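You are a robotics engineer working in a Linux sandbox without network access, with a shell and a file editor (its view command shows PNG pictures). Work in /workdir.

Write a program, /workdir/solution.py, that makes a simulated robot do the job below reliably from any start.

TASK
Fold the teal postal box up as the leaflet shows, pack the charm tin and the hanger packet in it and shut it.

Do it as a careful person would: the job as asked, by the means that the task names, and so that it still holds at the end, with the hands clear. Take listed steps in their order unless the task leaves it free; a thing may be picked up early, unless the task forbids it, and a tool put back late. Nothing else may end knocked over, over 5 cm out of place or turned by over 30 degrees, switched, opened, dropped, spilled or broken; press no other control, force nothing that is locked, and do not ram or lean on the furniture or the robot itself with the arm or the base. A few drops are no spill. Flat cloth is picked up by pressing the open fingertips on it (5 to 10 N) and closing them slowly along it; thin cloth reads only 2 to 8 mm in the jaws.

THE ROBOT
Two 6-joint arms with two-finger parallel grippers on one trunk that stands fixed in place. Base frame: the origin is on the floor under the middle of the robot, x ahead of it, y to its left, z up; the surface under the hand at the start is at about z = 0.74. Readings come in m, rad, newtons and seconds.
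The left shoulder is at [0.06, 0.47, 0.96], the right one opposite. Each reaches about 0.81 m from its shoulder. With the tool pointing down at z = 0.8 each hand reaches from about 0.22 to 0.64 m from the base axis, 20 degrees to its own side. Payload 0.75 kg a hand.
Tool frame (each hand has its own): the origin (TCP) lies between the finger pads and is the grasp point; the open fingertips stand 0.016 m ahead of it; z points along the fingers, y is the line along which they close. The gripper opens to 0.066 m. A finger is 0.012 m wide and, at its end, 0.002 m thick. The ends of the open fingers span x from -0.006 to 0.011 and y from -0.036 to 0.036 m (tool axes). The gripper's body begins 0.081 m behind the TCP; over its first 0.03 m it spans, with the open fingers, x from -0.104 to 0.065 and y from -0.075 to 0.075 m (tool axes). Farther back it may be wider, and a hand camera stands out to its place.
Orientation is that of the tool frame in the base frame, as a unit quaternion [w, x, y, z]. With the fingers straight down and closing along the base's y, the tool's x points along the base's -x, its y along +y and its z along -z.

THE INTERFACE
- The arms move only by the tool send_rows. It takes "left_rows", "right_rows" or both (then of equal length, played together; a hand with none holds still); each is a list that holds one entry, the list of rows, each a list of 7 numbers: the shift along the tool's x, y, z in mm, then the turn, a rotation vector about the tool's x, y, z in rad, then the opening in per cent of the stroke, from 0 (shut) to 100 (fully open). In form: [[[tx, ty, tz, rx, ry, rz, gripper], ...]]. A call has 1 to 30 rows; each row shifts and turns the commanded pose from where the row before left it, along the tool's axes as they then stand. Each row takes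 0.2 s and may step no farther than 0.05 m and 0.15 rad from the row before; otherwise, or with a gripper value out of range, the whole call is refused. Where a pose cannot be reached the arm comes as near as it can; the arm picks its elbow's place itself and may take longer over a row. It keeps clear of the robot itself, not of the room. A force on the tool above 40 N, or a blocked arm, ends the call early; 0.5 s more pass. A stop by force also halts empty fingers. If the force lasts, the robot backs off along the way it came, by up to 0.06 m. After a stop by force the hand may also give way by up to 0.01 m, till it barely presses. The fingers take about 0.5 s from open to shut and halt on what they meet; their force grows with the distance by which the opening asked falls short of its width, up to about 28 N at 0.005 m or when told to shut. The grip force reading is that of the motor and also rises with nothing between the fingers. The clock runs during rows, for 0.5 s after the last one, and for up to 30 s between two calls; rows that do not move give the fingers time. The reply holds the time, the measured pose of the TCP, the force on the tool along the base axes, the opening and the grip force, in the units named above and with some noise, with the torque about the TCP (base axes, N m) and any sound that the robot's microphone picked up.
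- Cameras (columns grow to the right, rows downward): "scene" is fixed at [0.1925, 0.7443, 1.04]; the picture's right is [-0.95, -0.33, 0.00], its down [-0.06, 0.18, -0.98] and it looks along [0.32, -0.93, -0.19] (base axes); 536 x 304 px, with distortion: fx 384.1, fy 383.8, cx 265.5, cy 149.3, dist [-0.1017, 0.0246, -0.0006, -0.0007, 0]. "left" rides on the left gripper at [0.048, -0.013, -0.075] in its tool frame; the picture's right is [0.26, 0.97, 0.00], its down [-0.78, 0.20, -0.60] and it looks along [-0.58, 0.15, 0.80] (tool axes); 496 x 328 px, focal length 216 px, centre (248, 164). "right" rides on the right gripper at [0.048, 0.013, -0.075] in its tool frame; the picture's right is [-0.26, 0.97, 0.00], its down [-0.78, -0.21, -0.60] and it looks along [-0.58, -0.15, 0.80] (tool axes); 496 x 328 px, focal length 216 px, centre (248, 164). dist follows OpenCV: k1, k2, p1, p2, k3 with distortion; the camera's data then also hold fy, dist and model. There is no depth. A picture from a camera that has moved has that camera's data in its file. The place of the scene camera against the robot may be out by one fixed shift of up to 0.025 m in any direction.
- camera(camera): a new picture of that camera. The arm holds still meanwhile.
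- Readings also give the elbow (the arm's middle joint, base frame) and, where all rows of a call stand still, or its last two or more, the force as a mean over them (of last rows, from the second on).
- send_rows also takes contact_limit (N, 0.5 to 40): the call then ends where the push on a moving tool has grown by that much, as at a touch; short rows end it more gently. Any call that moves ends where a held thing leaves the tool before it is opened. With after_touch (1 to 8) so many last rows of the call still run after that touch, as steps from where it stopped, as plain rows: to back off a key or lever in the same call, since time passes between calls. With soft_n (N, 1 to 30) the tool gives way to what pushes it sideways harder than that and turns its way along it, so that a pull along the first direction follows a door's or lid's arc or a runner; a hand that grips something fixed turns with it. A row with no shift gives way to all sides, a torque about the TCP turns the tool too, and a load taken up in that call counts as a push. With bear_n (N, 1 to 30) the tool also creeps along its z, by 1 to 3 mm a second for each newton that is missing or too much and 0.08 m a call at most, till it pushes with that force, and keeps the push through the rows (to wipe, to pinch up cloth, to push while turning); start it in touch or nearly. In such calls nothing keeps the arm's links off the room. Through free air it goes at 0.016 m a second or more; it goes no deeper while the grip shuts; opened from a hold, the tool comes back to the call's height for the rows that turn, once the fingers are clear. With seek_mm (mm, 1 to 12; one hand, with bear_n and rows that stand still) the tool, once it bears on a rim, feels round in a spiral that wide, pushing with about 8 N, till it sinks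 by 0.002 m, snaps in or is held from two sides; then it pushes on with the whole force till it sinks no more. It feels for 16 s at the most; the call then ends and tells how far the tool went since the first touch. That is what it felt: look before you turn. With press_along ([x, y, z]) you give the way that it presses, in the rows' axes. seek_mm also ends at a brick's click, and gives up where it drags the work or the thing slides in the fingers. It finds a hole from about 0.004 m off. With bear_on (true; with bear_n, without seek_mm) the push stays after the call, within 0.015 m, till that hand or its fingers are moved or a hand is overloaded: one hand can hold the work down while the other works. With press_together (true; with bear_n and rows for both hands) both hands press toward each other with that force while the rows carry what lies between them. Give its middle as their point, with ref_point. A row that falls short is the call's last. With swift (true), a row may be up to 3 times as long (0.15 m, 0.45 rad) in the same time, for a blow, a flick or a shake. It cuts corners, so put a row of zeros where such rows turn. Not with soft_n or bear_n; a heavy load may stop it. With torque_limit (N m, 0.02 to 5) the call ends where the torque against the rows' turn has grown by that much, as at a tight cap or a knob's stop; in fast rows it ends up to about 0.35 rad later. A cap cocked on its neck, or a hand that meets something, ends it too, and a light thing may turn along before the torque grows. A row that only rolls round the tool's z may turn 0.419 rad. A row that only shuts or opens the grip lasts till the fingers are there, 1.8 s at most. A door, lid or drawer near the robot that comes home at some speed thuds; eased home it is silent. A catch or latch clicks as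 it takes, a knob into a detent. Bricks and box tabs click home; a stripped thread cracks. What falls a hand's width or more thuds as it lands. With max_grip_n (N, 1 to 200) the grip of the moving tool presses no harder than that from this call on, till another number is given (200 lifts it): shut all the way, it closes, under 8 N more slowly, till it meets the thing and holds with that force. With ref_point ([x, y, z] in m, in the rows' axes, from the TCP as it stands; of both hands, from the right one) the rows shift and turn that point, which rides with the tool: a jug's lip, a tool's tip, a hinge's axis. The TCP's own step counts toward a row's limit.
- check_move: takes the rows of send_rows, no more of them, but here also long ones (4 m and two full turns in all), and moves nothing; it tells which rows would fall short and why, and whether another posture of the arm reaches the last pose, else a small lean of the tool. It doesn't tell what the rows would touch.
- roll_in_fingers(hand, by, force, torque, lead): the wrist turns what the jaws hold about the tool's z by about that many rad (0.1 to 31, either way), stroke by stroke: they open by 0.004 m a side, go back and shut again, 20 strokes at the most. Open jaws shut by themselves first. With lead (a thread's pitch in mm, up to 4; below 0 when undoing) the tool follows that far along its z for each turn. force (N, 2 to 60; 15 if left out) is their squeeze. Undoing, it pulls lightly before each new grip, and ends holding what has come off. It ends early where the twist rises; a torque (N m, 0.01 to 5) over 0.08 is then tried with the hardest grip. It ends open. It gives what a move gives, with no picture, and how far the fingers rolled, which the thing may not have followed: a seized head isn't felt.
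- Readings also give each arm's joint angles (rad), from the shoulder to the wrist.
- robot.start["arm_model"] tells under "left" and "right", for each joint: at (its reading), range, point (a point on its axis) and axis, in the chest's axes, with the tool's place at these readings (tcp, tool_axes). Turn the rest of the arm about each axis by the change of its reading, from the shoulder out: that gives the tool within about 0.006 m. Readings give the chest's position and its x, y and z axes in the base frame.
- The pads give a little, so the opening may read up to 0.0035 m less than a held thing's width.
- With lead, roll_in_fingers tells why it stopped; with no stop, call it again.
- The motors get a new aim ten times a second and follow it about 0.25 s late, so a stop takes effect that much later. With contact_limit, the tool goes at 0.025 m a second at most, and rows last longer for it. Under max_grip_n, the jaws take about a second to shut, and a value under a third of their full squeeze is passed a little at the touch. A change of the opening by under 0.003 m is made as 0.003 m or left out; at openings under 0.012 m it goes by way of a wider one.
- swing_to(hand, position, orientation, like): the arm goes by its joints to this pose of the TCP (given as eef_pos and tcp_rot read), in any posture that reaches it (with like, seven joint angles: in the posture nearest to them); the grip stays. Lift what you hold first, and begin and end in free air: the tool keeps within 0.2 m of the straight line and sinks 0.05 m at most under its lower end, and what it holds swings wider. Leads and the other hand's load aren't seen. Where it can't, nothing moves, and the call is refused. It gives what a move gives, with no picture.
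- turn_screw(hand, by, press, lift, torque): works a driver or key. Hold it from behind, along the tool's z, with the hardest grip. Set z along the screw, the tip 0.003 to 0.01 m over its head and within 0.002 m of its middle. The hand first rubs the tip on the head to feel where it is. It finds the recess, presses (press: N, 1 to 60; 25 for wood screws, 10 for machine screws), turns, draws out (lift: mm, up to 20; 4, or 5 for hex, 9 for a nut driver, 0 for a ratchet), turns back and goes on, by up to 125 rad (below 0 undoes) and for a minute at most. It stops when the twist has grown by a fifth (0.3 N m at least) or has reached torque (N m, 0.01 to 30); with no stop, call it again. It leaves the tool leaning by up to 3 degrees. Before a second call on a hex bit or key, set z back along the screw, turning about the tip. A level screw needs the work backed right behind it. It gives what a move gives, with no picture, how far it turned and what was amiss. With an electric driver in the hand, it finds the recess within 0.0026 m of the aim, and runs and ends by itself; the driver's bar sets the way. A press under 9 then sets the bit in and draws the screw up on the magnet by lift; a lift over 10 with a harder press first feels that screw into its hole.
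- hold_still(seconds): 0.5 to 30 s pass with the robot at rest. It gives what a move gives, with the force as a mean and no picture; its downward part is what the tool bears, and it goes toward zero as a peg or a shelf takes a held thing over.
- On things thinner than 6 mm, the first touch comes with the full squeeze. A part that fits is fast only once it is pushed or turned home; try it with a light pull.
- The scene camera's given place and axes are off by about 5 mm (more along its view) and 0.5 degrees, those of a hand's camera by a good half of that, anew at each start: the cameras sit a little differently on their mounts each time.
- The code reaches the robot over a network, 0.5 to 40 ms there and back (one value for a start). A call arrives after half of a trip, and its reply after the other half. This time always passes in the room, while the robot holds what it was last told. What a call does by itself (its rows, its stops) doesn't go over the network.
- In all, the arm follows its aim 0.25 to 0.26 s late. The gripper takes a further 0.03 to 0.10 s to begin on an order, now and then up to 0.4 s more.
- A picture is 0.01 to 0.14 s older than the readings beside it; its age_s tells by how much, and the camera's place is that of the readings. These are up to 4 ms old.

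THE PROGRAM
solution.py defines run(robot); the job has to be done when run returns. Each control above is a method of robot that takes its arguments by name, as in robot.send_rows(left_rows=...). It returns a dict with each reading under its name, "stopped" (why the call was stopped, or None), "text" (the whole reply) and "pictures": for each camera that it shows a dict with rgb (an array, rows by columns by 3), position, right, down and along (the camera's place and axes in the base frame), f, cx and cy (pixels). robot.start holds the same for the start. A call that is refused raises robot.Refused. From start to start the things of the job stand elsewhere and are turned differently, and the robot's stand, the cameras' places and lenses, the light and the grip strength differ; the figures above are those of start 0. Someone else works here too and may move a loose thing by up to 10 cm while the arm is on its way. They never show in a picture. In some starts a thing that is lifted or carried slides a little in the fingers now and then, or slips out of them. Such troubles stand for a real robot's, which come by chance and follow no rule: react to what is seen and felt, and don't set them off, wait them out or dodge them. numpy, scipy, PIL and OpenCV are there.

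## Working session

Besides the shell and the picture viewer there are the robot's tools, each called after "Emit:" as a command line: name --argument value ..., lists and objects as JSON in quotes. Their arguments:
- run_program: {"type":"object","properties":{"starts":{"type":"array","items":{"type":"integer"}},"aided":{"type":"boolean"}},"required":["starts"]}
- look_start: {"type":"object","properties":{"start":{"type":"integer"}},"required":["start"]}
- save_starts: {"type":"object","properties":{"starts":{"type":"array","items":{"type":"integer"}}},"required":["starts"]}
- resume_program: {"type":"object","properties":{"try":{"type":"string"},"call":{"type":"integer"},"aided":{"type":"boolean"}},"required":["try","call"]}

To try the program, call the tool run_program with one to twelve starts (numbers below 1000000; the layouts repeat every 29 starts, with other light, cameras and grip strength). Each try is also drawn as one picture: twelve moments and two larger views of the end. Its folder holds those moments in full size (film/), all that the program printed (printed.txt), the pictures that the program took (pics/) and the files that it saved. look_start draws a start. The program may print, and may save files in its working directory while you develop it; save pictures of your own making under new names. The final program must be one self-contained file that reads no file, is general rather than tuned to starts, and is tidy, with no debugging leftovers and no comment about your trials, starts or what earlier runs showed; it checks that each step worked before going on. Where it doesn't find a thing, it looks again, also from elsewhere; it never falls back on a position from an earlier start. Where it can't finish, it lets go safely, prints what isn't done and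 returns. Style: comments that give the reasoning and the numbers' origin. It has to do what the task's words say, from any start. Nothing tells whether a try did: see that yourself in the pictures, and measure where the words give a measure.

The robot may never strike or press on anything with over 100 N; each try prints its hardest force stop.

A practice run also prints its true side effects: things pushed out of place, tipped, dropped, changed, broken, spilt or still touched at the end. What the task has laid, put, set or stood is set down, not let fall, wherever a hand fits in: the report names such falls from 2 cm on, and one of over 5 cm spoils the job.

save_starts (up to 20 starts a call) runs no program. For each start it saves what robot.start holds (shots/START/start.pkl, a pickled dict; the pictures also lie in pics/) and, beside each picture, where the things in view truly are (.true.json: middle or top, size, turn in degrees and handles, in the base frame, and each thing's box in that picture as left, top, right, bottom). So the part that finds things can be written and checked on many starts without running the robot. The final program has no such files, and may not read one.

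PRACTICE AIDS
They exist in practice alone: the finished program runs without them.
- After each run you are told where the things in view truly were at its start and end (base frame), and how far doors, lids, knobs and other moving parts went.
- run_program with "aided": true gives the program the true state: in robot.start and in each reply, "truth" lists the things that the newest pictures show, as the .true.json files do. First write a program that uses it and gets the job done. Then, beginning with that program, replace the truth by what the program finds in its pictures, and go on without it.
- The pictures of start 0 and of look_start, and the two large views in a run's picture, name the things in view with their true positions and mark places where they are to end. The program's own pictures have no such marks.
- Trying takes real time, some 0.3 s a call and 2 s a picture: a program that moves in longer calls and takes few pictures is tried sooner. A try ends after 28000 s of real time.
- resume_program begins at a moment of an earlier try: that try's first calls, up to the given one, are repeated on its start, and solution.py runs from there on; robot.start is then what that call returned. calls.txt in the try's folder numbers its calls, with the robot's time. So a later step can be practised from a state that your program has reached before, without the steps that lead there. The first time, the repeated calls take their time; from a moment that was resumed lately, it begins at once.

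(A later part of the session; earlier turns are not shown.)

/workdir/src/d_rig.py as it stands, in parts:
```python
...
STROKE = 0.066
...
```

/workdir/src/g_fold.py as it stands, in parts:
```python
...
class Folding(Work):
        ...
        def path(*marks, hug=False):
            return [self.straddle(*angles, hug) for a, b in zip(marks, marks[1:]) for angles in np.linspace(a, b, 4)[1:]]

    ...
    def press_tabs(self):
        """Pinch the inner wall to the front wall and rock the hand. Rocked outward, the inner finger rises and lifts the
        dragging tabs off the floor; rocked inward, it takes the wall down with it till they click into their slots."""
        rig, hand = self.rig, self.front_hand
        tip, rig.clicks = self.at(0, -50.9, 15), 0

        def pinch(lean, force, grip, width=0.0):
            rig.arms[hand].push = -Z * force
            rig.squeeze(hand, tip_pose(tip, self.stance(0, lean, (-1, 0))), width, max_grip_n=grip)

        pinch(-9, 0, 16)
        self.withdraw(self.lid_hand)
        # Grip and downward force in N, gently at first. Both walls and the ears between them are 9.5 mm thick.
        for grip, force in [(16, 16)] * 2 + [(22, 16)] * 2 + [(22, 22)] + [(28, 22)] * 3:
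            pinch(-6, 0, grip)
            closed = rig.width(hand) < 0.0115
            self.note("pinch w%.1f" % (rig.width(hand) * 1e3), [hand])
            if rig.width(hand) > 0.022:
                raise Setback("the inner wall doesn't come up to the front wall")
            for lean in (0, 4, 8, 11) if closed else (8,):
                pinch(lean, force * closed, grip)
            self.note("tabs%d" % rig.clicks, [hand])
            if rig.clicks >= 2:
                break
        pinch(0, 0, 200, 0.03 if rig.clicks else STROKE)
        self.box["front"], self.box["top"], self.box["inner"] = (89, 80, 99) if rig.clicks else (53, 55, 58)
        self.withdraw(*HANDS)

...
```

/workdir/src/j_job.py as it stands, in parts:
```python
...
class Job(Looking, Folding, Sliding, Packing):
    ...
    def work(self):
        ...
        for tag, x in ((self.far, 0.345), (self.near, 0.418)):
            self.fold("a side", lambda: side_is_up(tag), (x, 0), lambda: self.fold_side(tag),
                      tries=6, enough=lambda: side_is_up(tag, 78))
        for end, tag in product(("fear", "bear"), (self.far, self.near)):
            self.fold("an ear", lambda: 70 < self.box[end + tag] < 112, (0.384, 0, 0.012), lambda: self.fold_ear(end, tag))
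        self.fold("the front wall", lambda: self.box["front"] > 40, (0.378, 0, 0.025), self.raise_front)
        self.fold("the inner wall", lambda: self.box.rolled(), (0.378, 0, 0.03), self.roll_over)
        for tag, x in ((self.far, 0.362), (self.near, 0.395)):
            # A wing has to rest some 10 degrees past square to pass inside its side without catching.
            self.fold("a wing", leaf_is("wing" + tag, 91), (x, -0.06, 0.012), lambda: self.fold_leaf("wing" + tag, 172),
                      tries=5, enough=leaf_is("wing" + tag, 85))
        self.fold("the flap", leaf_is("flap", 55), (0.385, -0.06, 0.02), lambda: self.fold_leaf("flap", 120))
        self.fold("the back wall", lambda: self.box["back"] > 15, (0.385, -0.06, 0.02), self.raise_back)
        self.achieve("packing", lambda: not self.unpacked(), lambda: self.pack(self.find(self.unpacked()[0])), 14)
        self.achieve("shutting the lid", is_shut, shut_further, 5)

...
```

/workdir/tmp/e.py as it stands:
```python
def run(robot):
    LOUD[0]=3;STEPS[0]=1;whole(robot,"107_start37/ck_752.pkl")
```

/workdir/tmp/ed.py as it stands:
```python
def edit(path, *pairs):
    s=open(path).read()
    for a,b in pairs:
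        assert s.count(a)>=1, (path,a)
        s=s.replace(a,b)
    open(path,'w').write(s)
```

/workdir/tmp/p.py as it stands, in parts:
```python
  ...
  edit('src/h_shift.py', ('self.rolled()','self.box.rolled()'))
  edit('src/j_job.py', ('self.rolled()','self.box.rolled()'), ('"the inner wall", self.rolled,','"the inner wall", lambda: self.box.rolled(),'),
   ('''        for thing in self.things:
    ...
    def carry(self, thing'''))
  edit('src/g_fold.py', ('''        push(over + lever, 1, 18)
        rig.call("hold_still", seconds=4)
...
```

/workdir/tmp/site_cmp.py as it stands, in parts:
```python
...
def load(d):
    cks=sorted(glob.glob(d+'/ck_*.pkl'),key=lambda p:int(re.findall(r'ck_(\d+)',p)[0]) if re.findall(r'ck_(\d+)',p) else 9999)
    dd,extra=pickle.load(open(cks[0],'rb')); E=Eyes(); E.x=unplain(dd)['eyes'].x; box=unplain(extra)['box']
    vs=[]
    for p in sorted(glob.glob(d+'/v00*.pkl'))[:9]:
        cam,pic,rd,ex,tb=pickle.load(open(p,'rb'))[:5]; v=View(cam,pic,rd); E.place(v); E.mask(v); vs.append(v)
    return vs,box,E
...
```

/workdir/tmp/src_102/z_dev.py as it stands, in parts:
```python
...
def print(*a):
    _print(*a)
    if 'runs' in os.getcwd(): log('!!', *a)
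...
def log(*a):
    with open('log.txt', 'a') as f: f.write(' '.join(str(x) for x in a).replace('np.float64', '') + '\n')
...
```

Emit:
resume_program --try "107_start37" --call 752 --aided true

```text
start 37: the program ran to its end; ended at 1286 s after 118 calls; force stops 0; side effects: none; picture: runs/109_start37/film.png
truly, at the start (base frame, m): teal postal box middle [0.397, -0.063, 0.741], turned -96.0 degrees; charm tin middle [0.468, 0.205, 0.748], turned -25.0 degrees; teal postal box inside top [0.399, -0.063, 0.743], turned -96.0 degrees; hanger packet middle [0.335, -0.319, 0.748], turned 126.0 degrees; teal postal box left front ear middle [0.333, 0.041, 0.741], turned to -0.0 degrees (shut 90.0, open 0.0); teal postal box right side middle [0.387, -0.158, 0.741], turned to 0.0 degrees (shut 90.0, open 0.0); teal postal box right front ear middle [0.312, -0.15, 0.741], turned to -0.0 degrees (shut 90.0, open 0.0); teal postal box left side middle [0.408, 0.033, 0.741], turned to 0.0 degrees (shut 90.0, open 0.0); teal postal box right back ear middle [0.46, -0.166, 0.741], turned to 0.0 degrees (shut 90.0, open 0.0); teal postal box front wall middle [0.324, -0.055, 0.741], turned to -0.0 degrees (shut 90.0, open 0.0); teal postal box back wall middle [0.471, -0.071, 0.741], turned to -0.0 degrees (shut 90.0, open 0.0); teal postal box left back ear middle [0.48, 0.025, 0.741], turned to 0.0 degrees (shut 90.0, open 0.0); teal postal box wall top middle [0.301, -0.052, 0.741], turned to -0.0 degrees (shut 90.0, open 0.0); teal postal box right lid wing middle [0.532, -0.164, 0.741], turned to 0.0 degrees (shut 90.0, open 0.0); teal postal box inner wall middle [0.279, -0.05, 0.741], turned to 0.0 degrees (shut 90.0, open 0.0);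 teal postal box lid middle [0.539, -0.078, 0.741], turned to -0.0 degrees (shut 90.0, open 0.0)
truly, at the end (base frame, m): teal postal box inside top [0.401, 0.076, 0.743], turned -180.0 degrees; teal postal box wall top middle [0.4, 0.129, 0.78], turned to 93.7 degrees (shut 90.0, open 0.0); teal postal box front wall middle [0.4, 0.132, 0.761], turned to 89.3 degrees (shut 90.0, open 0.0); teal postal box back wall middle [0.401, 0.023, 0.761], turned to 87.1 degrees (shut 90.0, open 0.0); teal postal box inner wall middle [0.4, 0.125, 0.761], turned to 85.2 degrees (shut 90.0, open 0.0); teal postal box lid flap middle [0.4, 0.121, 0.76], turned to 83.0 degrees (shut 90.0, open 0.0); teal postal box lid middle [0.401, 0.071, 0.778], turned to 96.3 degrees (shut 90.0, open 0.0); teal postal box right side middle [0.325, 0.077, 0.761], turned to 91.9 degrees (shut 90.0, open 0.0); teal postal box left side middle [0.476, 0.079, 0.761], turned to 91.6 degrees (shut 90.0, open 0.0); box leaflet middle [0.74, 0.059, 0.873], turned -88.0 degrees
truly, parts that move: teal postal box left front ear turns from 90 (shut) to 0 (open) degrees: -0 at the start, -0 to -0 on the way, -0 at the end; teal postal box right side turns from 90 (shut) to 0 (open) degrees: 0 at the start, 0 to 91.9 on the way, 91.9 at the end; teal postal box right front ear turns from 90 (shut) to 0 (open) degrees: -0 at the start, -0 to -0 on the way, -0 at the end; teal postal box left side turns from 90 (shut) to 0 (open) degrees: 0 at the start, 0 to 91.6 on the way, 91.6 at the end; teal postal box right back ear turns from 90 (shut) to 0 (open) degrees: 0 at the start, 0 to 90 on the way, 89.4 at the end; teal postal box front wall turns from 90 (shut) to 0 (open) degrees: -0 at the start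, -0 to 90.7 on the way, 89.3 at the end; teal postal box back wall turns from 90 (shut) to 0 (open) degrees: -0 at the start, -0 to 90.7 on the way, 87.1 at the end; teal postal box left back ear turns from 90 (shut) to 0 (open) degrees: 0 at the start, 0 to 90 on the way, 89.4 at the end
DONE
```

```bash
cd /workdir; cat runs/109_start37/log.txt | cut -c1-170 | head -60
```

```text
== shutting the lid #752
  chose -1 0.010
  chose (45, -1) 0.013
nest   #761 F [  1.  -53.4  37.3] e[1.  1.1 2.3] F[  1   5 -21] L [  1.5 204.6  60.1] e[ 1.5 -0.7 -0.5] F[-2  3  3] (0.399 0.074 180) top=87 inner=92 
     k99 #764 e[ 0.9 -1.6 -0.4] push[ 0. -1.  1.] w0/0 
     k100 #766 e[ 1.  -2.   0.7] push[ 0. -1.  1.] w0/0 back=22 lid=33 
     k101 #768 e[ 0.3 -1.5  1.4] push[ 0. -1.  1.] w0/0 back=25 lid=38 
     k102 #771 e[-1.6  2.6 -1.1] push[ 0. -2.  1.] w0/0 back=29 
     k103 #773 e[-1.9  2.2 -2. ] push[ 0. -3.  1.] w0/0 front=91 top=89 inner=90 back=36 
     k104 #775 e[-2.   1.9 -1.8] push[ 0. -4.  1.] w0/0 back=42 
     k105 #777 e[-2.   0.3 -0.9] push[ 0. -4.  0.] w0/0 back=52 bearL=88 
     k106 #779 e[ 1.7  0.6 -1.7] push[ 0. -5. -0.] w0/0 top=90 inner=89 back=58 
     k107 #781 e[ 1.5 -1.3  0.5] push[ 0. -5. -1.] w0/0 back=66 
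     k108 #783 e[ 0.7 -0.6  0.1] push[ 0. -4. -1.] w0/0 back=72 
     k109 #785 e[-0.5  0.8  0.7] push[ 0. -3. -2.] w0/0 back=77 
     k110 #787 e[-0.7  0.7  0.9] push[ 0. -4. -3.] w0/0 top=91 inner=88 back=83 bearL=89 
     k111 #789 e[-0.6  0.   1. ] push[ 0. -4. -3.] w0/0 back=90 
root   #790 F [  1.2 -52.7  36.7] e[1.2 1.8 1.7] F[ -1   2 -18] L [ 0.6 48.8 50.9] e[0.6 0.  1. ] F[ 0 -5 -4] 
     k112 #795 e[ 2.9 -2.4 -0.5] push[ 0. -2.  1.] w0/0 top=94 inner=85 back=49 lid=30 
     k113 #797 e[ 2.1 -1.7 -0.8] push[ 0. -1.  0.] w0/0 
     k114 #799 e[ 1.7  0.4 -2. ] push[ 0. -1.  0.] w0/0 back=53 
     k115 #801 e[ 2.1 -1.2  1.3] push[ 0. -1.  0.] w0/0 back=58 
     k116 #803 e[ 1.9 -0.3  0.9] push[ 0. -0. -0.] w0/0 back=61 lid=32 
     k117 #805 e[ 0.2 -0.6 -0.8] push[ 0. -0. -0.] w0/0 back=64 lid=33 
     k118 #807 e[-1.6  0.2  0. ] push[0. 0. 0.] w0/0 back=67 lid=34 
     k119 #809 e[-1.4 -0.4  1.1] push[ 0. -0. -0.] w0/0 back=70 lid=36 
     k120 #811 e[0.6 0.7 0.7] push[ 0. -0. -0.] w0/0 back=73 
     k121 #813 e[-1.2  0.2  0. ] push[ 0. -1. -0.] w0/0 back=76 lid=39 
     k122 #815 e[-1.2  0.4  0. ] push[ 0. -1. -0.] w0/0 back=79 
     k123 #817 e[-0.9  1.1  0. ] push[ 0. -1. -0.] w0/0 back=82 lid=42 
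     k124 #819 e[-0.9  0.  -0.5] push[ 0. -1. -1.] w0/0 back=86 
     k125 #821 e[-0.7  1.1 -0.2] push[ 0. -1. -1.] w0/0 back=88 lid=45 
     k126 #823 e[-0.4 -0.4 -0.8] push[ 0. -1. -1.] w0/0 back=90 lid=48 
     k127 #825 e[-0.5  0.4  0.3] push[ 0. -1. -1.] w0/0 lid=50 
     k128 #827 e[-0.5  0.4  0.4] push[ 0. -1. -1.] w0/0 lid=55 
half   #828 F [  0.9 -52.4  36.3] e[0.9 2.1 1.3] F[ -1   2 -17] L [ 0.5 -5.9 84.6] e[0.5 0.4 0.4] F[ 0 -2 -2] 
over   #831 F [ -0.9 -76.8  54.5] e[-0.9  0.4 -0.5] F[0 0 1] L [ 0.4 -6.4 84.6] e[ 0.4 -0.2  0.3] F[ 0  0 -1] front=89 
tuck   #833 F [ -0.4 -65.4  47.5] e[-0.4 -0.1  0.3] F[ 1  2 -1] L [ 0.4 -6.5 84.5] e[ 0.4 -0.3  0.2] F[-1  0 -1] flap=75 
tuck   #835 F [ -0.5 -54.2  39.1] e[-0.5 -1.7 -0.3] F[ 2  6 -2] L [ 0.5 -6.8 84.6] e[ 0.5 -0.5  0.4] F[-1 -1 -1] flap=103 
tuck   #837 F [  0.3 -51.5  21.8] e[ 0.3 -1.2  0.4] F[ 1  4 -2] L [  1.  -12.8  74.1] e[ 1.  -0.5 -0.4] F[-2  1 -2] (0.400 0.076 -180) lid=65 flap=106 
tuck   #839 F [  1.2 -52.6  20.4] e[ 1.2 -1.8 -0.2] F[ 0  1 -1] L [  1.2 -16.5  69.8] e[ 1.2 -1.   2.3] F[-1  0 -6] lid=68 flap=104 
     k129 #841 e[-1.4 -1.1  1.8] push[ 0. -2. -5.] w0/0 lid=70 flap=107 
     k130 #843 e[-1.2 -1.1  2.5] push[ 0. -2. -6.] w0/0 lid=73 flap=110 
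     k131 #845 e[-1.2 -0.4  1. ] push[ 0. -2. -7.] w0/0 (0.401 0.078 -180) lid=78 flap=114 
in     #846 F [  1.1 -52.7  20.3] e[ 1.1 -1.9 -0.3] F[ 0  1 -1] L [  1.2 -18.9  58.9] e[ 1.2 -0.4  1. ] F[-1  0 -7] lid=80 
out    #849 F [ -0.3 -55.9  20.6] e[-0.3 -1.7 -4.6] F[-3 -3  8] L [  0.  -17.4  51.5] e[ 0.   1.1 -6.5] F[-4  6  2] back=86 lid=87 flap=109 
out    #851 F [ -2.1 -60.9  23.3] e[-2.1 -1.5 -6.8] F[-4 -5 11] L [ -1.2 -18.7  52.1] e[-1.2 -0.2 -5.9] F[-4  7  2] (0.398 0.080 -179) flap=106 tilt1
out    #853 F [  0.9 -66.3  34.4] e[ 0.9 -0.8 -1.6] F[-2 -2  4] L [  1.1 -17.3  52. ] e[ 1.1  1.2 -6. ] F[-4  7  2] (0.400 0.078 -180) flap=90 
off    #855 F [  0.5 -95.1  66.2] e[ 0.5 -0.6  0.2] F[ 0  1 -1] L [  1.1 -17.4  51.9] e[ 1.1  1.1 -6.1] F[-4  7  3] 
     k132 #857 e[-0.2  2.5 -9. ] push[ 0. -1. -6.] w0/0 lid=95 flap=84 
     k133 #859 e[-0.7  1.5 -6.1] push[ 0. -0. -3.] w0/0 back=88 
     k134 #861 e[-0.5 -0.3 -1.9] push[ 0.  0. -1.] w0/0 lid=96 
down   #862 F [ -0.2 -95.4  66.4] e[-0.2 -0.8  0.4] F[ 1  2 -2] L [  0.5 -21.   39.8] e[ 0.5 -0.3 -1.9] F[-3  4  2] 
  inspect #870 flap=83  | m0.91 [-6.9 -0.3] 0.7 top~80 inner~99 lid~91 wingL~107
!! DONE
```

```bash
cd /workdir; grep -h "^held\|^leaf" runs/10[127]_*/log.txt | sed 's/L \[.*//' | cut -c1-90 | awk 'NR%2==0' | grep "F \[" | head -24; python3 - <<'E'
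import pickle,numpy as np
f=open('/workdir/runs/107_start31/log.pkl','rb')
while 1:
    try: n,r,a=pickle.load(f)
    except EOFError: break
    if 405<=n<=413 or 505<=n<=516: print(n,np.round(r['left_force']),np.round(r['right_force']),r['left_grip_width'],r['left_grasp_force'],np.round(a['left']['d']['pushing']))
E
```

```text
held   #255 F [ 77.5 -16.2  17.4] e[-1.5 -1.2 -1.1] F[ 2  2 -1] 
held   #458 F [   2.  -107.    16.1] e[ 2.   1.5 -0.1] F[-4 -4  5] 
leaf   #574 F [  3.8 113.6   3.6] e[-1.2 -6.4 -1.8] F[  7  13 -35] 
leaf   #635 F [ -5.  115.8   3.7] e[-0.  -4.2 -1.6] F[  4   7 -31] 
leaf   #681 F [-26.9 137.9   3.8] e[ 1.1 -4.1 -1.4] F[  2   5 -30] 
held   #190 F [-77.7 -13.9  16.3] e[ 0.8  1.2 -1.5] F[-4 -5  6] 
held   #428 F [  3.7 117.4   3.1] e[-1.3 -2.6 -2.2] F[  3   4 -29] 
held   #486 F [ -6.5 115.9   2.8] e[-1.5 -4.1 -2.5] F[  5   8 -31] 
held   #546 F [-28.4 141.    3.7] e[-0.4 -1.  -0.7] F[  1   2 -28] 
held   #170 F [ 79.7 -17.1  18.7] e[ 0.7 -2.   0.2] F[ 1  2 -2] 
held   #356 F [   0.1 -108.3   16.1] e[0.1 0.3 0.1] F[0 0 0] 
leaf   #473 F [  2.2 113.6   3.6] e[-2.8 -6.4 -1.7] F[  8  15 -37] 
leaf   #531 F [ -6.5 116.2   4.9] e[-1.5 -3.8 -0.5] F[  5  10 -34] 
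leaf   #576 F [-29.5 138.5   4.1] e[-1.5 -3.5 -0.5] F[  4   8 -32] 
held   #252 F [-77.1 -14.5  15.8] e[ 1.4  0.6 -1.5] F[-3 -5  5] 
held   #511 F [  1.7 116.    3.8] e[-3.3 -4.  -1.6] F[  7  12 -34] 
held   #572 F [ -5.8 118.5   5.4] e[-0.8 -1.5 -0. ] F[  3   5 -30] 
held   #634 F [-29.3 138.9   4.8] e[-1.3 -3.1 -0.6] F[  4   8 -32] 
held   #201 F [ 78.5 -16.3  19.7] e[-0.5 -1.3  1.4] F[ 2  3 -3] 
held   #395 F [   2.7 -108.9   16. ] e[ 2.8 -0.3  0.3] F[-2 -1  2] 
leaf   #533 F [  3.4 114.1   5.4] e[-1.6 -5.9 -1.1] F[  7  14 -36] 
leaf   #592 F [ -3.4 113.2   4.1] e[ 1.6 -6.8 -1.3] F[  6  12 -34] 
leaf   #638 F [-30.  138.1   3.2] e[-2.  -3.9 -0.5] F[  5   9 -33] 
held   #195 F [-74.1 -16.3  15. ] e[ 4.3 -1.2 -2.1] F[-5 -6  7] 
405 [-6.  9.  5.] [ 9.  6. -6.] 0.0168 15.6 [0. 0. 0.]
406 [-7. 12.  5.] [ 9.  6. -6.] 0.0175 18.5 [0. 0. 0.]
407 [  9. -12.  -1.] [ 7.  6. -6.] 0.0093 13.5 [0. 0. 0.]
408 [ 3. -4. 20.] [ 7.  5. -5.] 0.0087 15.7 [  0.   0. -16.]
409 [-6. 10. 19.] [ 7.  6. -5.] 0.0089 16.3 [  0.   0. -16.]
410 [-4.  9. 19.] [ 6.  5. -4.] 0.0095 18.5 [  0.   0. -16.]
411 [-6. 12. 19.] [ 6.  4. -5.] 0.0103 17.4 [  0.   0. -16.]
412 [ 1. -3.  2.] [ 2.  1. -0.] 0.0298 0.0 [0. 0. 0.]
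413 [-6. 11. 10.] [3. 1. 0.] 0.0653 0.1 [0. 0. 0.]
505 [ 12. -15.  -7.] [-3. -5.  4.] 0.0 25.7 [0. 0. 0.]
506 [-8. 11.  9.] [-2. -5.  3.] 0.0 25.8 [0. 0. 0.]
507 [-1.  2. 13.] [-2. -2.  3.] 0.0 26.2 [ 0.  0. -9.]
508 [  6. -11.  14.] [-2. -1.  1.] 0.0 26.1 [  0.   0. -27.]
509 [  6. -10.  17.] [-10.  -8.   4.] 0.0 25.6 [  0.   0. -27.]
510 [ 6. -8. 17.] [ -8.  -8. -14.] 0.0 26.0 [  0.   0. -27.]
511 [ 5. -7. 17.] [ -9.  -7. -12.] 0.0 26.1 [  0.   0. -27.]
512 [ 4. -7. 18.] [-10.  -6.  -9.] 0.0 25.6 [  0.   0. -27.]
513 [ 5. -6. 18.] [-11. -10. -13.] 0.0 25.4 [  0.   0. -27.]
514 [ 5. -8. 19.] [ -6.  -2. -14.] 0.0 25.9 [  0.   0. -27.]
515 [ 7. -5.  1.] [1. 1. 5.] 0.0001 0.6 [  0.   0. -27.]
516 [ 10. -13.  -8.] [  3.   6. -10.] 0.0 0.1 [0. 0. 0.]
```

```bash
cd /workdir; python3 - <<'E'
import pickle,numpy as np
f=open('/workdir/runs/107_start31/log.pkl','rb')
while 1:
    try: n,r,a=pickle.load(f)
    except EOFError: break
    if 409<=n<=413 or 512<=n<=516 or n in (460,461): print(n,r['time_s'],np.round(r['left_joint angles'],2),np.round(r['left_eef_pos'],4),np.round(r['left_torque'],2),np.round(r['right_eef_pos'],3),r['right_grip_width'])
    if n in (412,515): print(r['text'][:600] if 0 else [l for l in r['text'].split('\n') if not l.startswith(('left_','right_','chest','time'))])
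E
sed -n '/^def joint_margin/,/^def gap_between/p' src/e_room.py
```

```text
409 684.7 [ 0.98  0.89  0.    1.15 -0.07  1.14  1.01] [0.3687 0.0383 0.7685] [-0.41  0.    0.09] [ 0.366 -0.16   0.861] 0.0
410 685.8 [ 0.99  0.94  0.    1.06 -0.11  1.25  1.03] [0.3692 0.0374 0.7682] [-0.52  0.08  0.01] [ 0.365 -0.16   0.862] 0.0
411 687.5 [ 1.    0.98  0.    0.98 -0.13  1.33  1.05] [0.3695 0.037  0.7678] [-0.7   0.03  0.03] [ 0.365 -0.16   0.862] 0.0
412 688.2 [ 1.    0.99  0.    0.98 -0.13  1.32  1.05] [0.3666 0.0392 0.7597] [-0.06  0.06  0.03] [ 0.365 -0.16   0.862] 0.0
["left joints allow a turn about the tool's z of: [4.014, -1.92]", 'stops so far: 1, the hardest at 40 N', 'stopped in row 2 (left hand): the force on the tool passed its limit at 40 N (the readings are from after the stop); the commanded pose is now the measured one']
413 689.1 [ 0.99  0.99  0.    0.98 -0.13  1.33  1.04] [0.3703 0.0412 0.763 ] [0.06 0.17 0.02] [ 0.365 -0.16   0.862] 0.0
460 761.3 [ 0.95  0.88  0.    1.34  0.65  0.52 -1.17] [ 0.3612 -0.0504  0.7566] [ 0.09  0.28 -0.19] [ 0.457 -0.09   0.796] 0.0421
461 762.5 [ 0.95  0.88  0.    1.34  0.65  0.52 -1.17] [ 0.3612 -0.0504  0.7566] [ 0.04  0.27 -0.15] [ 0.454 -0.091  0.795] 0.0358
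512 836.4 [ 0.92  0.92  0.    1.24  0.6   0.58 -1.15] [ 0.3818 -0.0523  0.7564] [-0.16  0.02  0.09] [ 0.306 -0.096  0.782] 0.066
513 837.1 [ 0.92  0.92  0.    1.24  0.6   0.58 -1.15] [ 0.3821 -0.052   0.7566] [-0.17 -0.01  0.19] [ 0.31  -0.096  0.789] 0.066
514 838.4 [ 0.92  0.92  0.    1.24  0.6   0.58 -1.15] [ 0.382  -0.0519  0.7567] [-0.07  0.07 -0.06] [ 0.323 -0.096  0.795] 0.0616
515 839.1 [ 0.91  0.92  0.    1.24  0.61  0.59 -1.16] [ 0.3849 -0.0506  0.7576] [ 0.11  0.28 -0.06] [ 0.324 -0.096  0.796] 0.055
["right joints allow a turn about the tool's z of: [2.443, -1.571]", 'stops so far: 2, the hardest at 40 N', 'stopped in row 2 (left hand): the force on the tool passed its limit at 40 N (the readings are from after the stop); the commanded pose is now the measured one']
516 840.6 [ 0.9   0.87  0.    1.3   0.6   0.6  -1.16] [ 0.3819 -0.0407  0.7692] [-0.1  -0.23  0.16] [ 0.315 -0.113  0.802] 0.0548
def joint_margin(hand, pose):
    """Least distance of a joint from its end in rad; a nearly stretched arm counts as one at its end."""
    q, reach = ik(hand, *pose)
    return min((q - LIMITS[0]).min(), (LIMITS[1] - q).min(), (UPPER + FORE - reach) * 10)


def gap_between(points, others):
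```

```bash
cd /workdir; python3 - <<'E'
import sys; sys.path.insert(0,'tmp')
from ed import edit
edit('src/g_fold.py',('''        pinch(0, 0, 200, 0.03 if rig.clicks else STROKE)
''','''        pinch(0, 0, grip)  # the force comes off first, or the opening fingers would strike the floor
        pinch(0, 0, 200, 0.03 if rig.clicks else STROKE)
'''))
edit('src/j_job.py',('''            # A wing has to rest some 10 degrees past square to pass inside its side without catching.
''','''            # A wing has to rest a little past square to pass inside its side.
'''),('"wing" + tag, 172)','"wing" + tag, 167)'))
E
printf 'def run(robot):\n    LOUD[0]=1;STEPS[0]=70;whole(robot)\n' > tmp/e.py; sh mk.sh tmp/e.py; python3 -c "import solution"
cat > tmp/sum.sh <<'E'
# per start: complaints, repeated steps, least match, final state
for d in /workdir/runs/$1_*; do echo "#### $(basename $d) $(grep -m1 surveyed $d/log.txt | sed 's/.*) *\([0-9.]*\) |.*/survey \1/') minmatch $(grep -o '| m[0-9.]*' $d/log.txt | sort | head -1)"
grep "^==" $d/log.txt | sed 's/^== //;s/ #.*//;s/folding //;s/ the box into reach//;s/moving the//' | sort | uniq -c | awk '{$1=$1; printf "%s; ", $0} END {print ""}'
grep -E "^  #.*stopped|^  #.*reach|^  #.*thud" $d/log.txt | cut -c1-110
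grep "^  inspect" $d/log.txt | sed 's/|.*//' | grep -o "wing[LR]=[0-9]*" | tr '\n' ' ' | cut -c1-100; done
E
```

```text
(no output)
```

Emit:
run_program --starts '[63,40,42,43,46,47]' --aided true

```text
start 63: the program ran to its end; ended at 1229 s after 812 calls; force stops 0; side effects: none; picture: runs/110_start63/film.png
truly, at the start (base frame, m): teal postal box middle [0.438, 0.013, 0.741], turned -168.0 degrees; charm tin middle [0.268, 0.16, 0.748], turned 147.0 degrees; teal postal box inside top [0.438, 0.011, 0.743], turned -168.0 degrees; hanger packet middle [0.329, -0.218, 0.748], turned 177.0 degrees; teal postal box right front ear middle [0.328, 0.066, 0.741], turned to -0.0 degrees (shut 90.0, open 0.0); teal postal box right lid wing middle [0.384, -0.147, 0.741], turned to 0.0 degrees (shut 90.0, open 0.0); teal postal box inner wall middle [0.413, 0.129, 0.741], turned to 0.0 degrees (shut 90.0, open 0.0); teal postal box wall top middle [0.418, 0.107, 0.741], turned to -0.0 degrees (shut 90.0, open 0.0); teal postal box lid flap middle [0.48, -0.189, 0.741], turned to 0.0 degrees (shut 90.0, open 0.0); teal postal box front wall middle [0.422, 0.085, 0.741], turned to -0.0 degrees (shut 90.0, open 0.0); teal postal box lid middle [0.467, -0.126, 0.741], turned to -0.0 degrees (shut 90.0, open 0.0); teal postal box right side middle [0.344, -0.007, 0.741], turned to 0.0 degrees (shut 90.0, open 0.0); teal postal box right back ear middle [0.359, -0.078, 0.741], turned to 0.0 degrees (shut 90.0, open 0.0); teal postal box back wall middle [0.453, -0.059, 0.741], turned to -0.0 degrees (shut 90.0, open 0.0); teal postal box left front ear middle [0.516, 0.106, 0.741], turned to -0.0 degrees (shut 90.0, open 0.0); teal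 postal box left lid wing middle [0.552, -0.111, 0.741], turned to 0.0 degrees (shut 90.0, open 0.0)
truly, at the end (base frame, m): teal postal box inside top [0.382, 0.071, 0.743], turned -180.0 degrees; teal postal box wall top middle [0.382, 0.124, 0.78], turned to 94.8 degrees (shut 90.0, open 0.0); teal postal box back wall middle [0.382, 0.018, 0.761], turned to 86.9 degrees (shut 90.0, open 0.0); teal postal box front wall middle [0.382, 0.127, 0.761], turned to 89.3 degrees (shut 90.0, open 0.0); teal postal box inner wall middle [0.382, 0.12, 0.761], turned to 84.2 degrees (shut 90.0, open 0.0); teal postal box lid flap middle [0.382, 0.115, 0.762], turned to 84.5 degrees (shut 90.0, open 0.0); teal postal box lid middle [0.382, 0.066, 0.779], turned to 94.8 degrees (shut 90.0, open 0.0); teal postal box right side middle [0.306, 0.072, 0.761], turned to 91.0 degrees (shut 90.0, open 0.0); teal postal box left side middle [0.458, 0.073, 0.761], turned to 90.9 degrees (shut 90.0, open 0.0); box leaflet middle [0.665, -0.008, 0.873], turned -86.0 degrees
truly, parts that move: teal postal box right front ear turns from 90 (shut) to 0 (open) degrees: -0 at the start, -73.6 to 153.1 on the way, 89.5 at the end; teal postal box right lid wing turns from 90 (shut) to 0 (open) degrees: 0 at the start, 0 to 168.2 on the way, 99.9 at the end; teal postal box inner wall turns from 90 (shut) to 0 (open) degrees: 0 at the start, 0 to 108.2 on the way, 84.2 at the end; teal postal box wall top turns from 90 (shut) to 0 (open) degrees: -0 at the start, -0 to 95.4 on the way, 94.8 at the end; teal postal box lid flap turns from 90 (shut) to 0 (open) degrees: 0 at the start, 0 to 114.7 on the way, 84.5 at the end; teal postal box front wall turns from 90 (shut) to 0 (open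) degrees: -0 at the start, -0 to 90.8 on the way, 89.3 at the end; teal postal box lid turns from 90 (shut) to 0 (open) degrees: -0 at the start, -0 to 94.8 on the way, 94.8 at the end; teal postal box right side turns from 90 (shut) to 0 (open) degrees: 0 at the start, 0 to 158.9 on the way, 91 at the end
packing: the charm tin isn't in the fingers
DONE

start 40: the program ran to its end; ended at 1179 s after 769 calls; force stops 0; side effects: none; picture: runs/110_start40/film.png
truly, at the start (base frame, m): teal postal box middle [0.301, -0.08, 0.741], turned -98.0 degrees; charm tin middle [0.389, 0.099, 0.748], turned 91.0 degrees; teal postal box inside top [0.302, -0.08, 0.743], turned -98.0 degrees; hanger packet middle [0.353, -0.281, 0.748], turned -157.0 degrees; teal postal box left side middle [0.315, 0.015, 0.741], turned to 0.0 degrees (shut 90.0, open 0.0); teal postal box left front ear middle [0.24, 0.026, 0.741], turned to -0.0 degrees (shut 90.0, open 0.0); teal postal box right back ear middle [0.359, -0.185, 0.741], turned to 0.0 degrees (shut 90.0, open 0.0); teal postal box right lid wing middle [0.431, -0.186, 0.741], turned to 0.0 degrees (shut 90.0, open 0.0); teal postal box front wall middle [0.228, -0.069, 0.741], turned to -0.0 degrees (shut 90.0, open 0.0); teal postal box left back ear middle [0.387, 0.004, 0.741], turned to 0.0 degrees (shut 90.0, open 0.0); teal postal box wall top middle [0.205, -0.066, 0.741], turned to -0.0 degrees (shut 90.0, open 0.0); teal postal box inner wall middle [0.183, -0.063, 0.741], turned to 0.0 degrees (shut 90.0, open 0.0); teal postal box back wall middle [0.374, -0.09, 0.741], turned to -0.0 degrees (shut 90.0, open 0.0); teal postal box right side middle [0.287, -0.175, 0.741],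 turned to 0.0 degrees (shut 90.0, open 0.0); teal postal box left lid wing middle [0.456, -0.016, 0.741], turned to 0.0 degrees (shut 90.0, open 0.0); teal postal box lid middle [0.441, -0.1, 0.741], turned to -0.0 degrees (shut 90.0, open 0.0)
truly, at the end (base frame, m): teal postal box middle [0.382, 0.067, 0.741], turned -177.0 degrees; charm tin middle [0.353, 0.064, 0.751], turned 91.0 degrees; teal postal box inside top [0.382, 0.065, 0.743], turned -177.0 degrees; hanger packet middle [0.359, -0.37, 0.748], turned -151.0 degrees; teal postal box lid flap middle [0.391, -0.086, 0.837], turned to 71.5 degrees (shut 90.0, open 0.0); teal postal box lid middle [0.39, -0.059, 0.789], turned to 25.8 degrees (shut 90.0, open 0.0); teal postal box left lid wing middle [0.458, -0.046, 0.8], turned to 102.7 degrees (shut 90.0, open 0.0); teal postal box wall top middle [0.379, 0.118, 0.781], turned to 79.1 degrees (shut 90.0, open 0.0); teal postal box right lid wing middle [0.32, -0.055, 0.8], turned to 102.0 degrees (shut 90.0, open 0.0); teal postal box inner wall middle [0.379, 0.114, 0.763], turned to 99.7 degrees (shut 90.0, open 0.0); teal postal box front wall middle [0.379, 0.121, 0.761], turned to 89.3 degrees (shut 90.0, open 0.0); teal postal box right side middle [0.306, 0.062, 0.761], turned to 90.3 degrees (shut 90.0, open 0.0); teal postal box back wall middle [0.387, -0.006, 0.748], turned to 19.1 degrees (shut 90.0, open 0.0); teal postal box right back ear middle [0.331, 0.012, 0.761], turned to 88.2 degrees (shut 90.0, open 0.0); teal postal box left back ear middle [0.439, 0.018, 0.761], turned to 86.9 degrees (shut 90.0, open 0.0); teal postal box left side middle [0.458, 0.072, 0.761], turned to 90.3 degrees (shut 90.0, open 0.0)
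truly, parts that move: teal postal box left side turns from 90 (shut) to 0 (open) degrees: 0 at the start, 0 to 159 on the way, 90.3 at the end; teal postal box left front ear turns from 90 (shut) to 0 (open) degrees: -0 at the start, -71.3 to 151.3 on the way, 89.5 at the end; teal postal box right back ear turns from 90 (shut) to 0 (open) degrees: 0 at the start, -74.3 to 153.1 on the way, 88.2 at the end; teal postal box right lid wing turns from 90 (shut) to 0 (open) degrees: 0 at the start, 0 to 171 on the way, 102 at the end; teal postal box front wall turns from 90 (shut) to 0 (open) degrees: -0 at the start, -0 to 90.9 on the way, 89.3 at the end; teal postal box left back ear turns from 90 (shut) to 0 (open) degrees: 0 at the start, -73.9 to 150.4 on the way, 86.9 at the end; teal postal box wall top turns from 90 (shut) to 0 (open) degrees: -0 at the start, -0 to 94.6 on the way, 79.1 at the end; teal postal box inner wall turns from 90 (shut) to 0 (open) degrees: 0 at the start, 0 to 109.9 on the way, 99.7 at the end
packing: no room for the hand
packing: no room for the hand
packing: no room for the hand
packing: no room for the hand
packing: no room for the hand
packing: no room for the hand
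packing: no room for the hand
packing: no room for the hand
packing: no room for the hand
packing: no room for the hand
packing: no room for the hand
packing: no room for the hand
packing: no room for the hand
UNFINISHED packing

start 42: the program ran to its end; ended at 1304 s after 868 calls; force stops 0; side effects: none; picture: runs/110_start42/film.png
truly, at the start (base frame, m): teal postal box middle [0.419, -0.019, 0.741], turned -156.0 degrees; charm tin middle [0.35, 0.17, 0.748], turned 139.0 degrees; teal postal box inside top [0.42, -0.02, 0.743], turned -156.0 degrees; hanger packet middle [0.322, -0.219, 0.748], turned 162.0 degrees; teal postal box right lid wing middle [0.399, -0.186, 0.741], turned to 0.0 degrees (shut 90.0, open 0.0); teal postal box right back ear middle [0.361, -0.124, 0.741], turned to 0.0 degrees (shut 90.0, open 0.0); teal postal box lid middle [0.477, -0.149, 0.741], turned to -0.0 degrees (shut 90.0, open 0.0); teal postal box lid flap middle [0.503, -0.207, 0.741], turned to 0.0 degrees (shut 90.0, open 0.0); teal postal box back wall middle [0.449, -0.086, 0.741], turned to -0.0 degrees (shut 90.0, open 0.0); teal postal box right side middle [0.331, -0.058, 0.741], turned to 0.0 degrees (shut 90.0, open 0.0); teal postal box inner wall middle [0.371, 0.09, 0.741], turned to 0.0 degrees (shut 90.0, open 0.0); teal postal box wall top middle [0.38, 0.069, 0.741], turned to -0.0 degrees (shut 90.0, open 0.0); teal postal box front wall middle [0.389, 0.049, 0.741], turned to -0.0 degrees (shut 90.0, open 0.0); teal postal box right front ear middle [0.301, 0.011, 0.741], turned to -0.0 degrees (shut 90.0, open 0.0); teal postal box left lid wing middle [0.556, -0.116, 0.741], turned to 0.0 degrees (shut 90.0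, open 0.0); teal postal box left front ear middle [0.476, 0.088, 0.741], turned to -0.0 degrees (shut 90.0, open 0.0)
truly, at the end (base frame, m): teal postal box inside top [0.386, 0.066, 0.743], turned -176.0 degrees; teal postal box wall top middle [0.382, 0.119, 0.78], turned to 93.7 degrees (shut 90.0, open 0.0); teal postal box front wall middle [0.382, 0.122, 0.761], turned to 89.3 degrees (shut 90.0, open 0.0); teal postal box inner wall middle [0.382, 0.115, 0.761], turned to 85.3 degrees (shut 90.0, open 0.0); teal postal box lid flap middle [0.382, 0.111, 0.759], turned to 82.5 degrees (shut 90.0, open 0.0); teal postal box back wall middle [0.389, 0.013, 0.761], turned to 87.1 degrees (shut 90.0, open 0.0); teal postal box lid middle [0.386, 0.061, 0.777], turned to 96.7 degrees (shut 90.0, open 0.0); teal postal box right side middle [0.31, 0.063, 0.761], turned to 91.5 degrees (shut 90.0, open 0.0); teal postal box left side middle [0.462, 0.074, 0.761], turned to 90.3 degrees (shut 90.0, open 0.0); box leaflet middle [0.748, -0.194, 0.873], turned -89.0 degrees
truly, parts that move: teal postal box right lid wing turns from 90 (shut) to 0 (open) degrees: 0 at the start, 0 to 164.7 on the way, 98.4 at the end; teal postal box right back ear turns from 90 (shut) to 0 (open) degrees: 0 at the start, -74.4 to 152.8 on the way, 89.4 at the end; teal postal box lid turns from 90 (shut) to 0 (open) degrees: -0 at the start, -0 to 96.7 on the way, 96.7 at the end; teal postal box lid flap turns from 90 (shut) to 0 (open) degrees: 0 at the start, 0 to 113.5 on the way, 82.5 at the end; teal postal box back wall turns from 90 (shut) to 0 (open) degrees: -0 at the start, -2.3 to 90.7 on the way, 87.1 at the end; teal postal box right side turns from 90 (shut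) to 0 (open) degrees: 0 at the start, 0 to 159.1 on the way, 91.5 at the end; teal postal box inner wall turns from 90 (shut) to 0 (open) degrees: 0 at the start, 0 to 108.8 on the way, 85.3 at the end; teal postal box wall top turns from 90 (shut) to 0 (open) degrees: -0 at the start, -0 to 98.4 on the way, 93.7 at the end
DONE

start 43: the program ran to its end; ended at 1416 s after 936 calls; force stops 0; side effects: none; picture: runs/110_start43/film.png
truly, at the start (base frame, m): teal postal box middle [0.346, -0.14, 0.741], turned -107.0 degrees; charm tin middle [0.336, 0.101, 0.748], turned 58.0 degrees; teal postal box inside top [0.347, -0.14, 0.743], turned -107.0 degrees; hanger packet middle [0.321, -0.313, 0.748], turned 27.0 degrees; teal postal box left front ear middle [0.301, -0.027, 0.741], turned to -0.0 degrees (shut 90.0, open 0.0); teal postal box left side middle [0.373, -0.048, 0.741], turned to 0.0 degrees (shut 90.0, open 0.0); teal postal box right back ear middle [0.388, -0.253, 0.741], turned to 0.0 degrees (shut 90.0, open 0.0); teal postal box right side middle [0.318, -0.232, 0.741], turned to 0.0 degrees (shut 90.0, open 0.0); teal postal box right lid wing middle [0.46, -0.264, 0.741], turned to 0.0 degrees (shut 90.0, open 0.0); teal postal box left back ear middle [0.443, -0.069, 0.741], turned to 0.0 degrees (shut 90.0, open 0.0); teal postal box right front ear middle [0.246, -0.21, 0.741], turned to -0.0 degrees (shut 90.0, open 0.0); teal postal box back wall middle [0.416, -0.161, 0.741], turned to -0.0 degrees (shut 90.0, open 0.0); teal postal box front wall middle [0.275, -0.119, 0.741], turned to -0.0 degrees (shut 90.0, open 0.0); teal postal box wall top middle [0.253, -0.112, 0.741], turned to -0.0 degrees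 (shut 90.0, open 0.0); teal postal box inner wall middle [0.231, -0.106, 0.741], turned to 0.0 degrees (shut 90.0, open 0.0); teal postal box lid middle [0.482, -0.181, 0.741], turned to -0.0 degrees (shut 90.0, open 0.0)
truly, at the end (base frame, m): teal postal box inside top [0.379, 0.04, 0.743], turned 178.0 degrees; teal postal box wall top middle [0.38, 0.093, 0.781], turned to 84.6 degrees (shut 90.0, open 0.0); teal postal box front wall middle [0.38, 0.096, 0.761], turned to 89.2 degrees (shut 90.0, open 0.0); teal postal box inner wall middle [0.38, 0.089, 0.762], turned to 94.3 degrees (shut 90.0, open 0.0); teal postal box back wall middle [0.377, -0.013, 0.761], turned to 87.1 degrees (shut 90.0, open 0.0); teal postal box lid flap middle [0.38, 0.084, 0.76], turned to 83.3 degrees (shut 90.0, open 0.0); teal postal box lid middle [0.378, 0.035, 0.778], turned to 96.1 degrees (shut 90.0, open 0.0); teal postal box right side middle [0.302, 0.044, 0.761], turned to 90.0 degrees (shut 90.0, open 0.0); teal postal box left side middle [0.455, 0.04, 0.761], turned to 90.0 degrees (shut 90.0, open 0.0); box leaflet middle [0.676, -0.117, 0.873], turned -84.0 degrees
truly, parts that move: teal postal box left front ear turns from 90 (shut) to 0 (open) degrees: -0 at the start, -69.9 to 152.1 on the way, 89.5 at the end; teal postal box left side turns from 90 (shut) to 0 (open) degrees: 0 at the start, -0.1 to 158.8 on the way, 90 at the end; teal postal box right back ear turns from 90 (shut) to 0 (open) degrees: 0 at the start, -76.4 to 151.6 on the way, 89.3 at the end; teal postal box right side turns from 90 (shut) to 0 (open) degrees: 0 at the start, 0 to 159.8 on the way, 90 at the end; teal postal box right lid wing turns from 90 (shut) to 0 (open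) degrees: 0 at the start, 0 to 169.7 on the way, 100.8 at the end; teal postal box left back ear turns from 90 (shut) to 0 (open) degrees: 0 at the start, -73.3 to 151.9 on the way, 89.3 at the end; teal postal box right front ear turns from 90 (shut) to 0 (open) degrees: -0 at the start, -76.5 to 152.9 on the way, 89.5 at the end; teal postal box back wall turns from 90 (shut) to 0 (open) degrees: -0 at the start, -2.4 to 90.9 on the way, 87.1 at the end
folding a wing: a panel doesn't give way
packing: no room for the hand
packing: no room for the hand
packing: no room for the hand
DONE

start 46: the program ran to its end; ended at 1229 s after 803 calls; force stops 0; side effects: none; picture: runs/110_start46/film.png
truly, at the start (base frame, m): teal postal box middle [0.396, 0.042, 0.741], turned -56.0 degrees; charm tin middle [0.362, 0.281, 0.748], turned 11.0 degrees; teal postal box inside top [0.397, 0.043, 0.743], turned -56.0 degrees; hanger packet middle [0.551, -0.26, 0.748], turned -166.0 degrees; teal postal box right front ear middle [0.387, -0.079, 0.741], turned to -0.0 degrees (shut 90.0, open 0.0); teal postal box right side middle [0.449, -0.038, 0.741], turned to 0.0 degrees (shut 90.0, open 0.0); teal postal box inner wall middle [0.297, -0.024, 0.741], turned to 0.0 degrees (shut 90.0, open 0.0); teal postal box wall top middle [0.315, -0.011, 0.741], turned to -0.0 degrees (shut 90.0, open 0.0); teal postal box front wall middle [0.334, 0.001, 0.741], turned to -0.0 degrees (shut 90.0, open 0.0); teal postal box right back ear middle [0.51, 0.003, 0.741], turned to 0.0 degrees (shut 90.0, open 0.0); teal postal box left side middle [0.343, 0.122, 0.741], turned to 0.0 degrees (shut 90.0, open 0.0); teal postal box left front ear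 middle [0.281, 0.081, 0.741], turned to -0.0 degrees (shut 90.0, open 0.0); teal postal box left back ear middle [0.404, 0.162, 0.741], turned to 0.0 degrees (shut 90.0, open 0.0); teal postal box back wall middle [0.457, 0.083, 0.741], turned to -0.0 degrees (shut 90.0, open 0.0); teal postal box left lid wing middle [0.469, 0.194, 0.741], turned to 0.0 degrees (shut 90.0, open 0.0); teal postal box right lid wing middle [0.564, 0.05, 0.741], turned to 0.0 degrees (shut 90.0, open 0.0)
truly, at the end (base frame, m): teal postal box inside top [0.401, -0.072, 0.743], turned 1.0 degrees; teal postal box wall top middle [0.402, -0.125, 0.78], turned to 94.3 degrees (shut 90.0, open 0.0); teal postal box front wall middle [0.402, -0.128, 0.761], turned to 89.2 degrees (shut 90.0, open 0.0); teal postal box lid flap middle [0.402, -0.116, 0.765], turned to 85.6 degrees (shut 90.0, open 0.0); teal postal box inner wall middle [0.402, -0.121, 0.761], turned to 84.7 degrees (shut 90.0, open 0.0); teal postal box back wall middle [0.4, -0.018, 0.761], turned to 86.8 degrees (shut 90.0, open 0.0); teal postal box lid middle [0.401, -0.067, 0.78], turned to 93.6 degrees (shut 90.0, open 0.0); teal postal box left side middle [0.324, -0.075, 0.761], turned to 90.3 degrees (shut 90.0, open 0.0); teal postal box right side middle [0.477, -0.072, 0.761], turned to 90.3 degrees (shut 90.0, open 0.0); glass cabochon middle [0.45, -0.5, 0.758], turned -90.0 degrees; inked core middle [0.53, -0.5, 0.76], turned -90.0 degrees; sample charm middle [0.604, -0.5, 0.754], turned -90.0 degrees; left layer board middle [0.525, -0.535, 0.749], turned -90.0 degrees; brass bezel middle [0.46, -0.57, 0.752], turned -90.0 degrees; picture disc middle [0.53, -0.57, 0.758], turned -90.0 degrees; navy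 card back middle [0.602, -0.57, 0.758], turned -90.0 degrees
truly, parts that move: teal postal box right front ear turns from 90 (shut) to 0 (open) degrees: -0 at the start, -67.7 to 151.4 on the way, 89.5 at the end; teal postal box right side turns from 90 (shut) to 0 (open) degrees: 0 at the start, 0 to 158.6 on the way, 90.3 at the end; teal postal box inner wall turns from 90 (shut) to 0 (open) degrees: 0 at the start, 0 to 108.6 on the way, 84.7 at the end; teal postal box wall top turns from 90 (shut) to 0 (open) degrees: -0 at the start, -0.1 to 98.3 on the way, 94.3 at the end; teal postal box front wall turns from 90 (shut) to 0 (open) degrees: -0 at the start, -0 to 90.8 on the way, 89.2 at the end; teal postal box right back ear turns from 90 (shut) to 0 (open) degrees: 0 at the start, -72.6 to 151 on the way, 89.3 at the end; teal postal box left side turns from 90 (shut) to 0 (open) degrees: 0 at the start, 0 to 158.8 on the way, 90.3 at the end; teal postal box left front ear turns from 90 (shut) to 0 (open) degrees: -0 at the start, -73.4 to 152.9 on the way, 89.5 at the end
DONE

start 47: the program ran to its end; ended at 1204 s after 791 calls; force stops 0; side effects: none; picture: runs/110_start47/film.png
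truly, at the start (base frame, m): teal postal box middle [0.359, 0.068, 0.741], turned -54.0 degrees; charm tin middle [0.305, 0.297, 0.748], turned -112.0 degrees; teal postal box inside top [0.36, 0.069, 0.743], turned -54.0 degrees; hanger packet middle [0.318, -0.131, 0.748], turned 83.0 degrees; teal postal box left lid wing middle [0.425, 0.223, 0.741], turned to 0.0 degrees (shut 90.0, open 0.0); teal postal box left back ear middle [0.361, 0.188, 0.741], turned to 0.0 degrees (shut 90.0, open 0.0); teal postal box lid middle [0.474, 0.152, 0.741], turned to -0.0 degrees (shut 90.0, open 0.0); teal postal box lid flap middle [0.525, 0.19, 0.741], turned to 0.0 degrees (shut 90.0, open 0.0); teal postal box back wall middle [0.418, 0.111, 0.741], turned to -0.0 degrees (shut 90.0, open 0.0); teal postal box left side middle [0.302, 0.145, 0.741], turned to 0.0 degrees (shut 90.0, open 0.0); teal postal box inner wall middle [0.263, -0.003, 0.741], turned to 0.0 degrees (shut 90.0, open 0.0); teal postal box wall top middle [0.281, 0.011, 0.741], turned to -0.0 degrees (shut 90.0, open 0.0); teal postal box right front ear middle [0.355, -0.054, 0.741], turned to -0.0 degrees (shut 90.0, open 0.0); teal postal box front wall middle [0.299, 0.024, 0.741], turned to -0.0 degrees (shut 90.0, open 0.0); teal postal box right lid wing middle [0.526, 0.084, 0.741], turned to 0.0 degrees (shut 90.0, open 0.0); teal postal box right back ear middle [0.474, 0.034, 0.741], turned to 0.0 degrees (shut 90.0, open 0.0)
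truly, at the end (base frame, m): teal postal box inside top [0.389, -0.076, 0.743], turned 0.0 degrees; teal postal box wall top middle [0.389, -0.128, 0.78], turned to 92.8 degrees (shut 90.0, open 0.0); teal postal box front wall middle [0.389, -0.132, 0.761], turned to 89.2 degrees (shut 90.0, open 0.0); teal postal box inner wall middle [0.389, -0.125, 0.761], turned to 86.2 degrees (shut 90.0, open 0.0); teal postal box back wall middle [0.389, -0.022, 0.761], turned to 87.0 degrees (shut 90.0, open 0.0); teal postal box lid flap middle [0.389, -0.12, 0.761], turned to 83.7 degrees (shut 90.0, open 0.0); teal postal box lid middle [0.389, -0.07, 0.778], turned to 95.7 degrees (shut 90.0, open 0.0); teal postal box left side middle [0.312, -0.077, 0.761], turned to 90.1 degrees (shut 90.0, open 0.0); teal postal box right side middle [0.465, -0.077, 0.761], turned to 90.1 degrees (shut 90.0, open 0.0); inked core middle [0.43, -0.45, 0.76], turned -90.0 degrees; glass cabochon middle [0.35, -0.45, 0.758], turned -90.0 degrees; sample charm middle [0.504, -0.45, 0.754], turned -90.0 degrees; left layer board middle [0.425, -0.485, 0.749], turned -90.0 degrees; picture disc middle [0.43, -0.52, 0.758], turned -90.0 degrees; box leaflet middle [0.695, -0.016, 0.873], turned -88.0 degrees; brass bezel middle [0.36, -0.52, 0.752], turned -90.0 degrees
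truly, parts that move: teal postal box left lid wing turns from 90 (shut) to 0 (open) degrees: 0 at the start, 0 to 165.2 on the way, 98.2 at the end; teal postal box left back ear turns from 90 (shut) to 0 (open) degrees: 0 at the start, -76.6 to 152.7 on the way, 89.3 at the end; teal postal box lid turns from 90 (shut) to 0 (open) degrees: -0 at the start, -0 to 95.7 on the way, 95.7 at the end; teal postal box lid flap turns from 90 (shut) to 0 (open) degrees: 0 at the start, 0 to 117 on the way, 83.7 at the end; teal postal box back wall turns from 90 (shut) to 0 (open) degrees: -0 at the start, -2.8 to 90.7 on the way, 87 at the end; teal postal box left side turns from 90 (shut) to 0 (open) degrees: 0 at the start, 0 to 159.8 on the way, 90.1 at the end; teal postal box inner wall turns from 90 (shut) to 0 (open) degrees: 0 at the start, 0 to 108.8 on the way, 86.2 at the end; teal postal box wall top turns from 90 (shut) to 0 (open) degrees: -0 at the start, -0.1 to 94.3 on the way, 92.8 at the end
DONE
```

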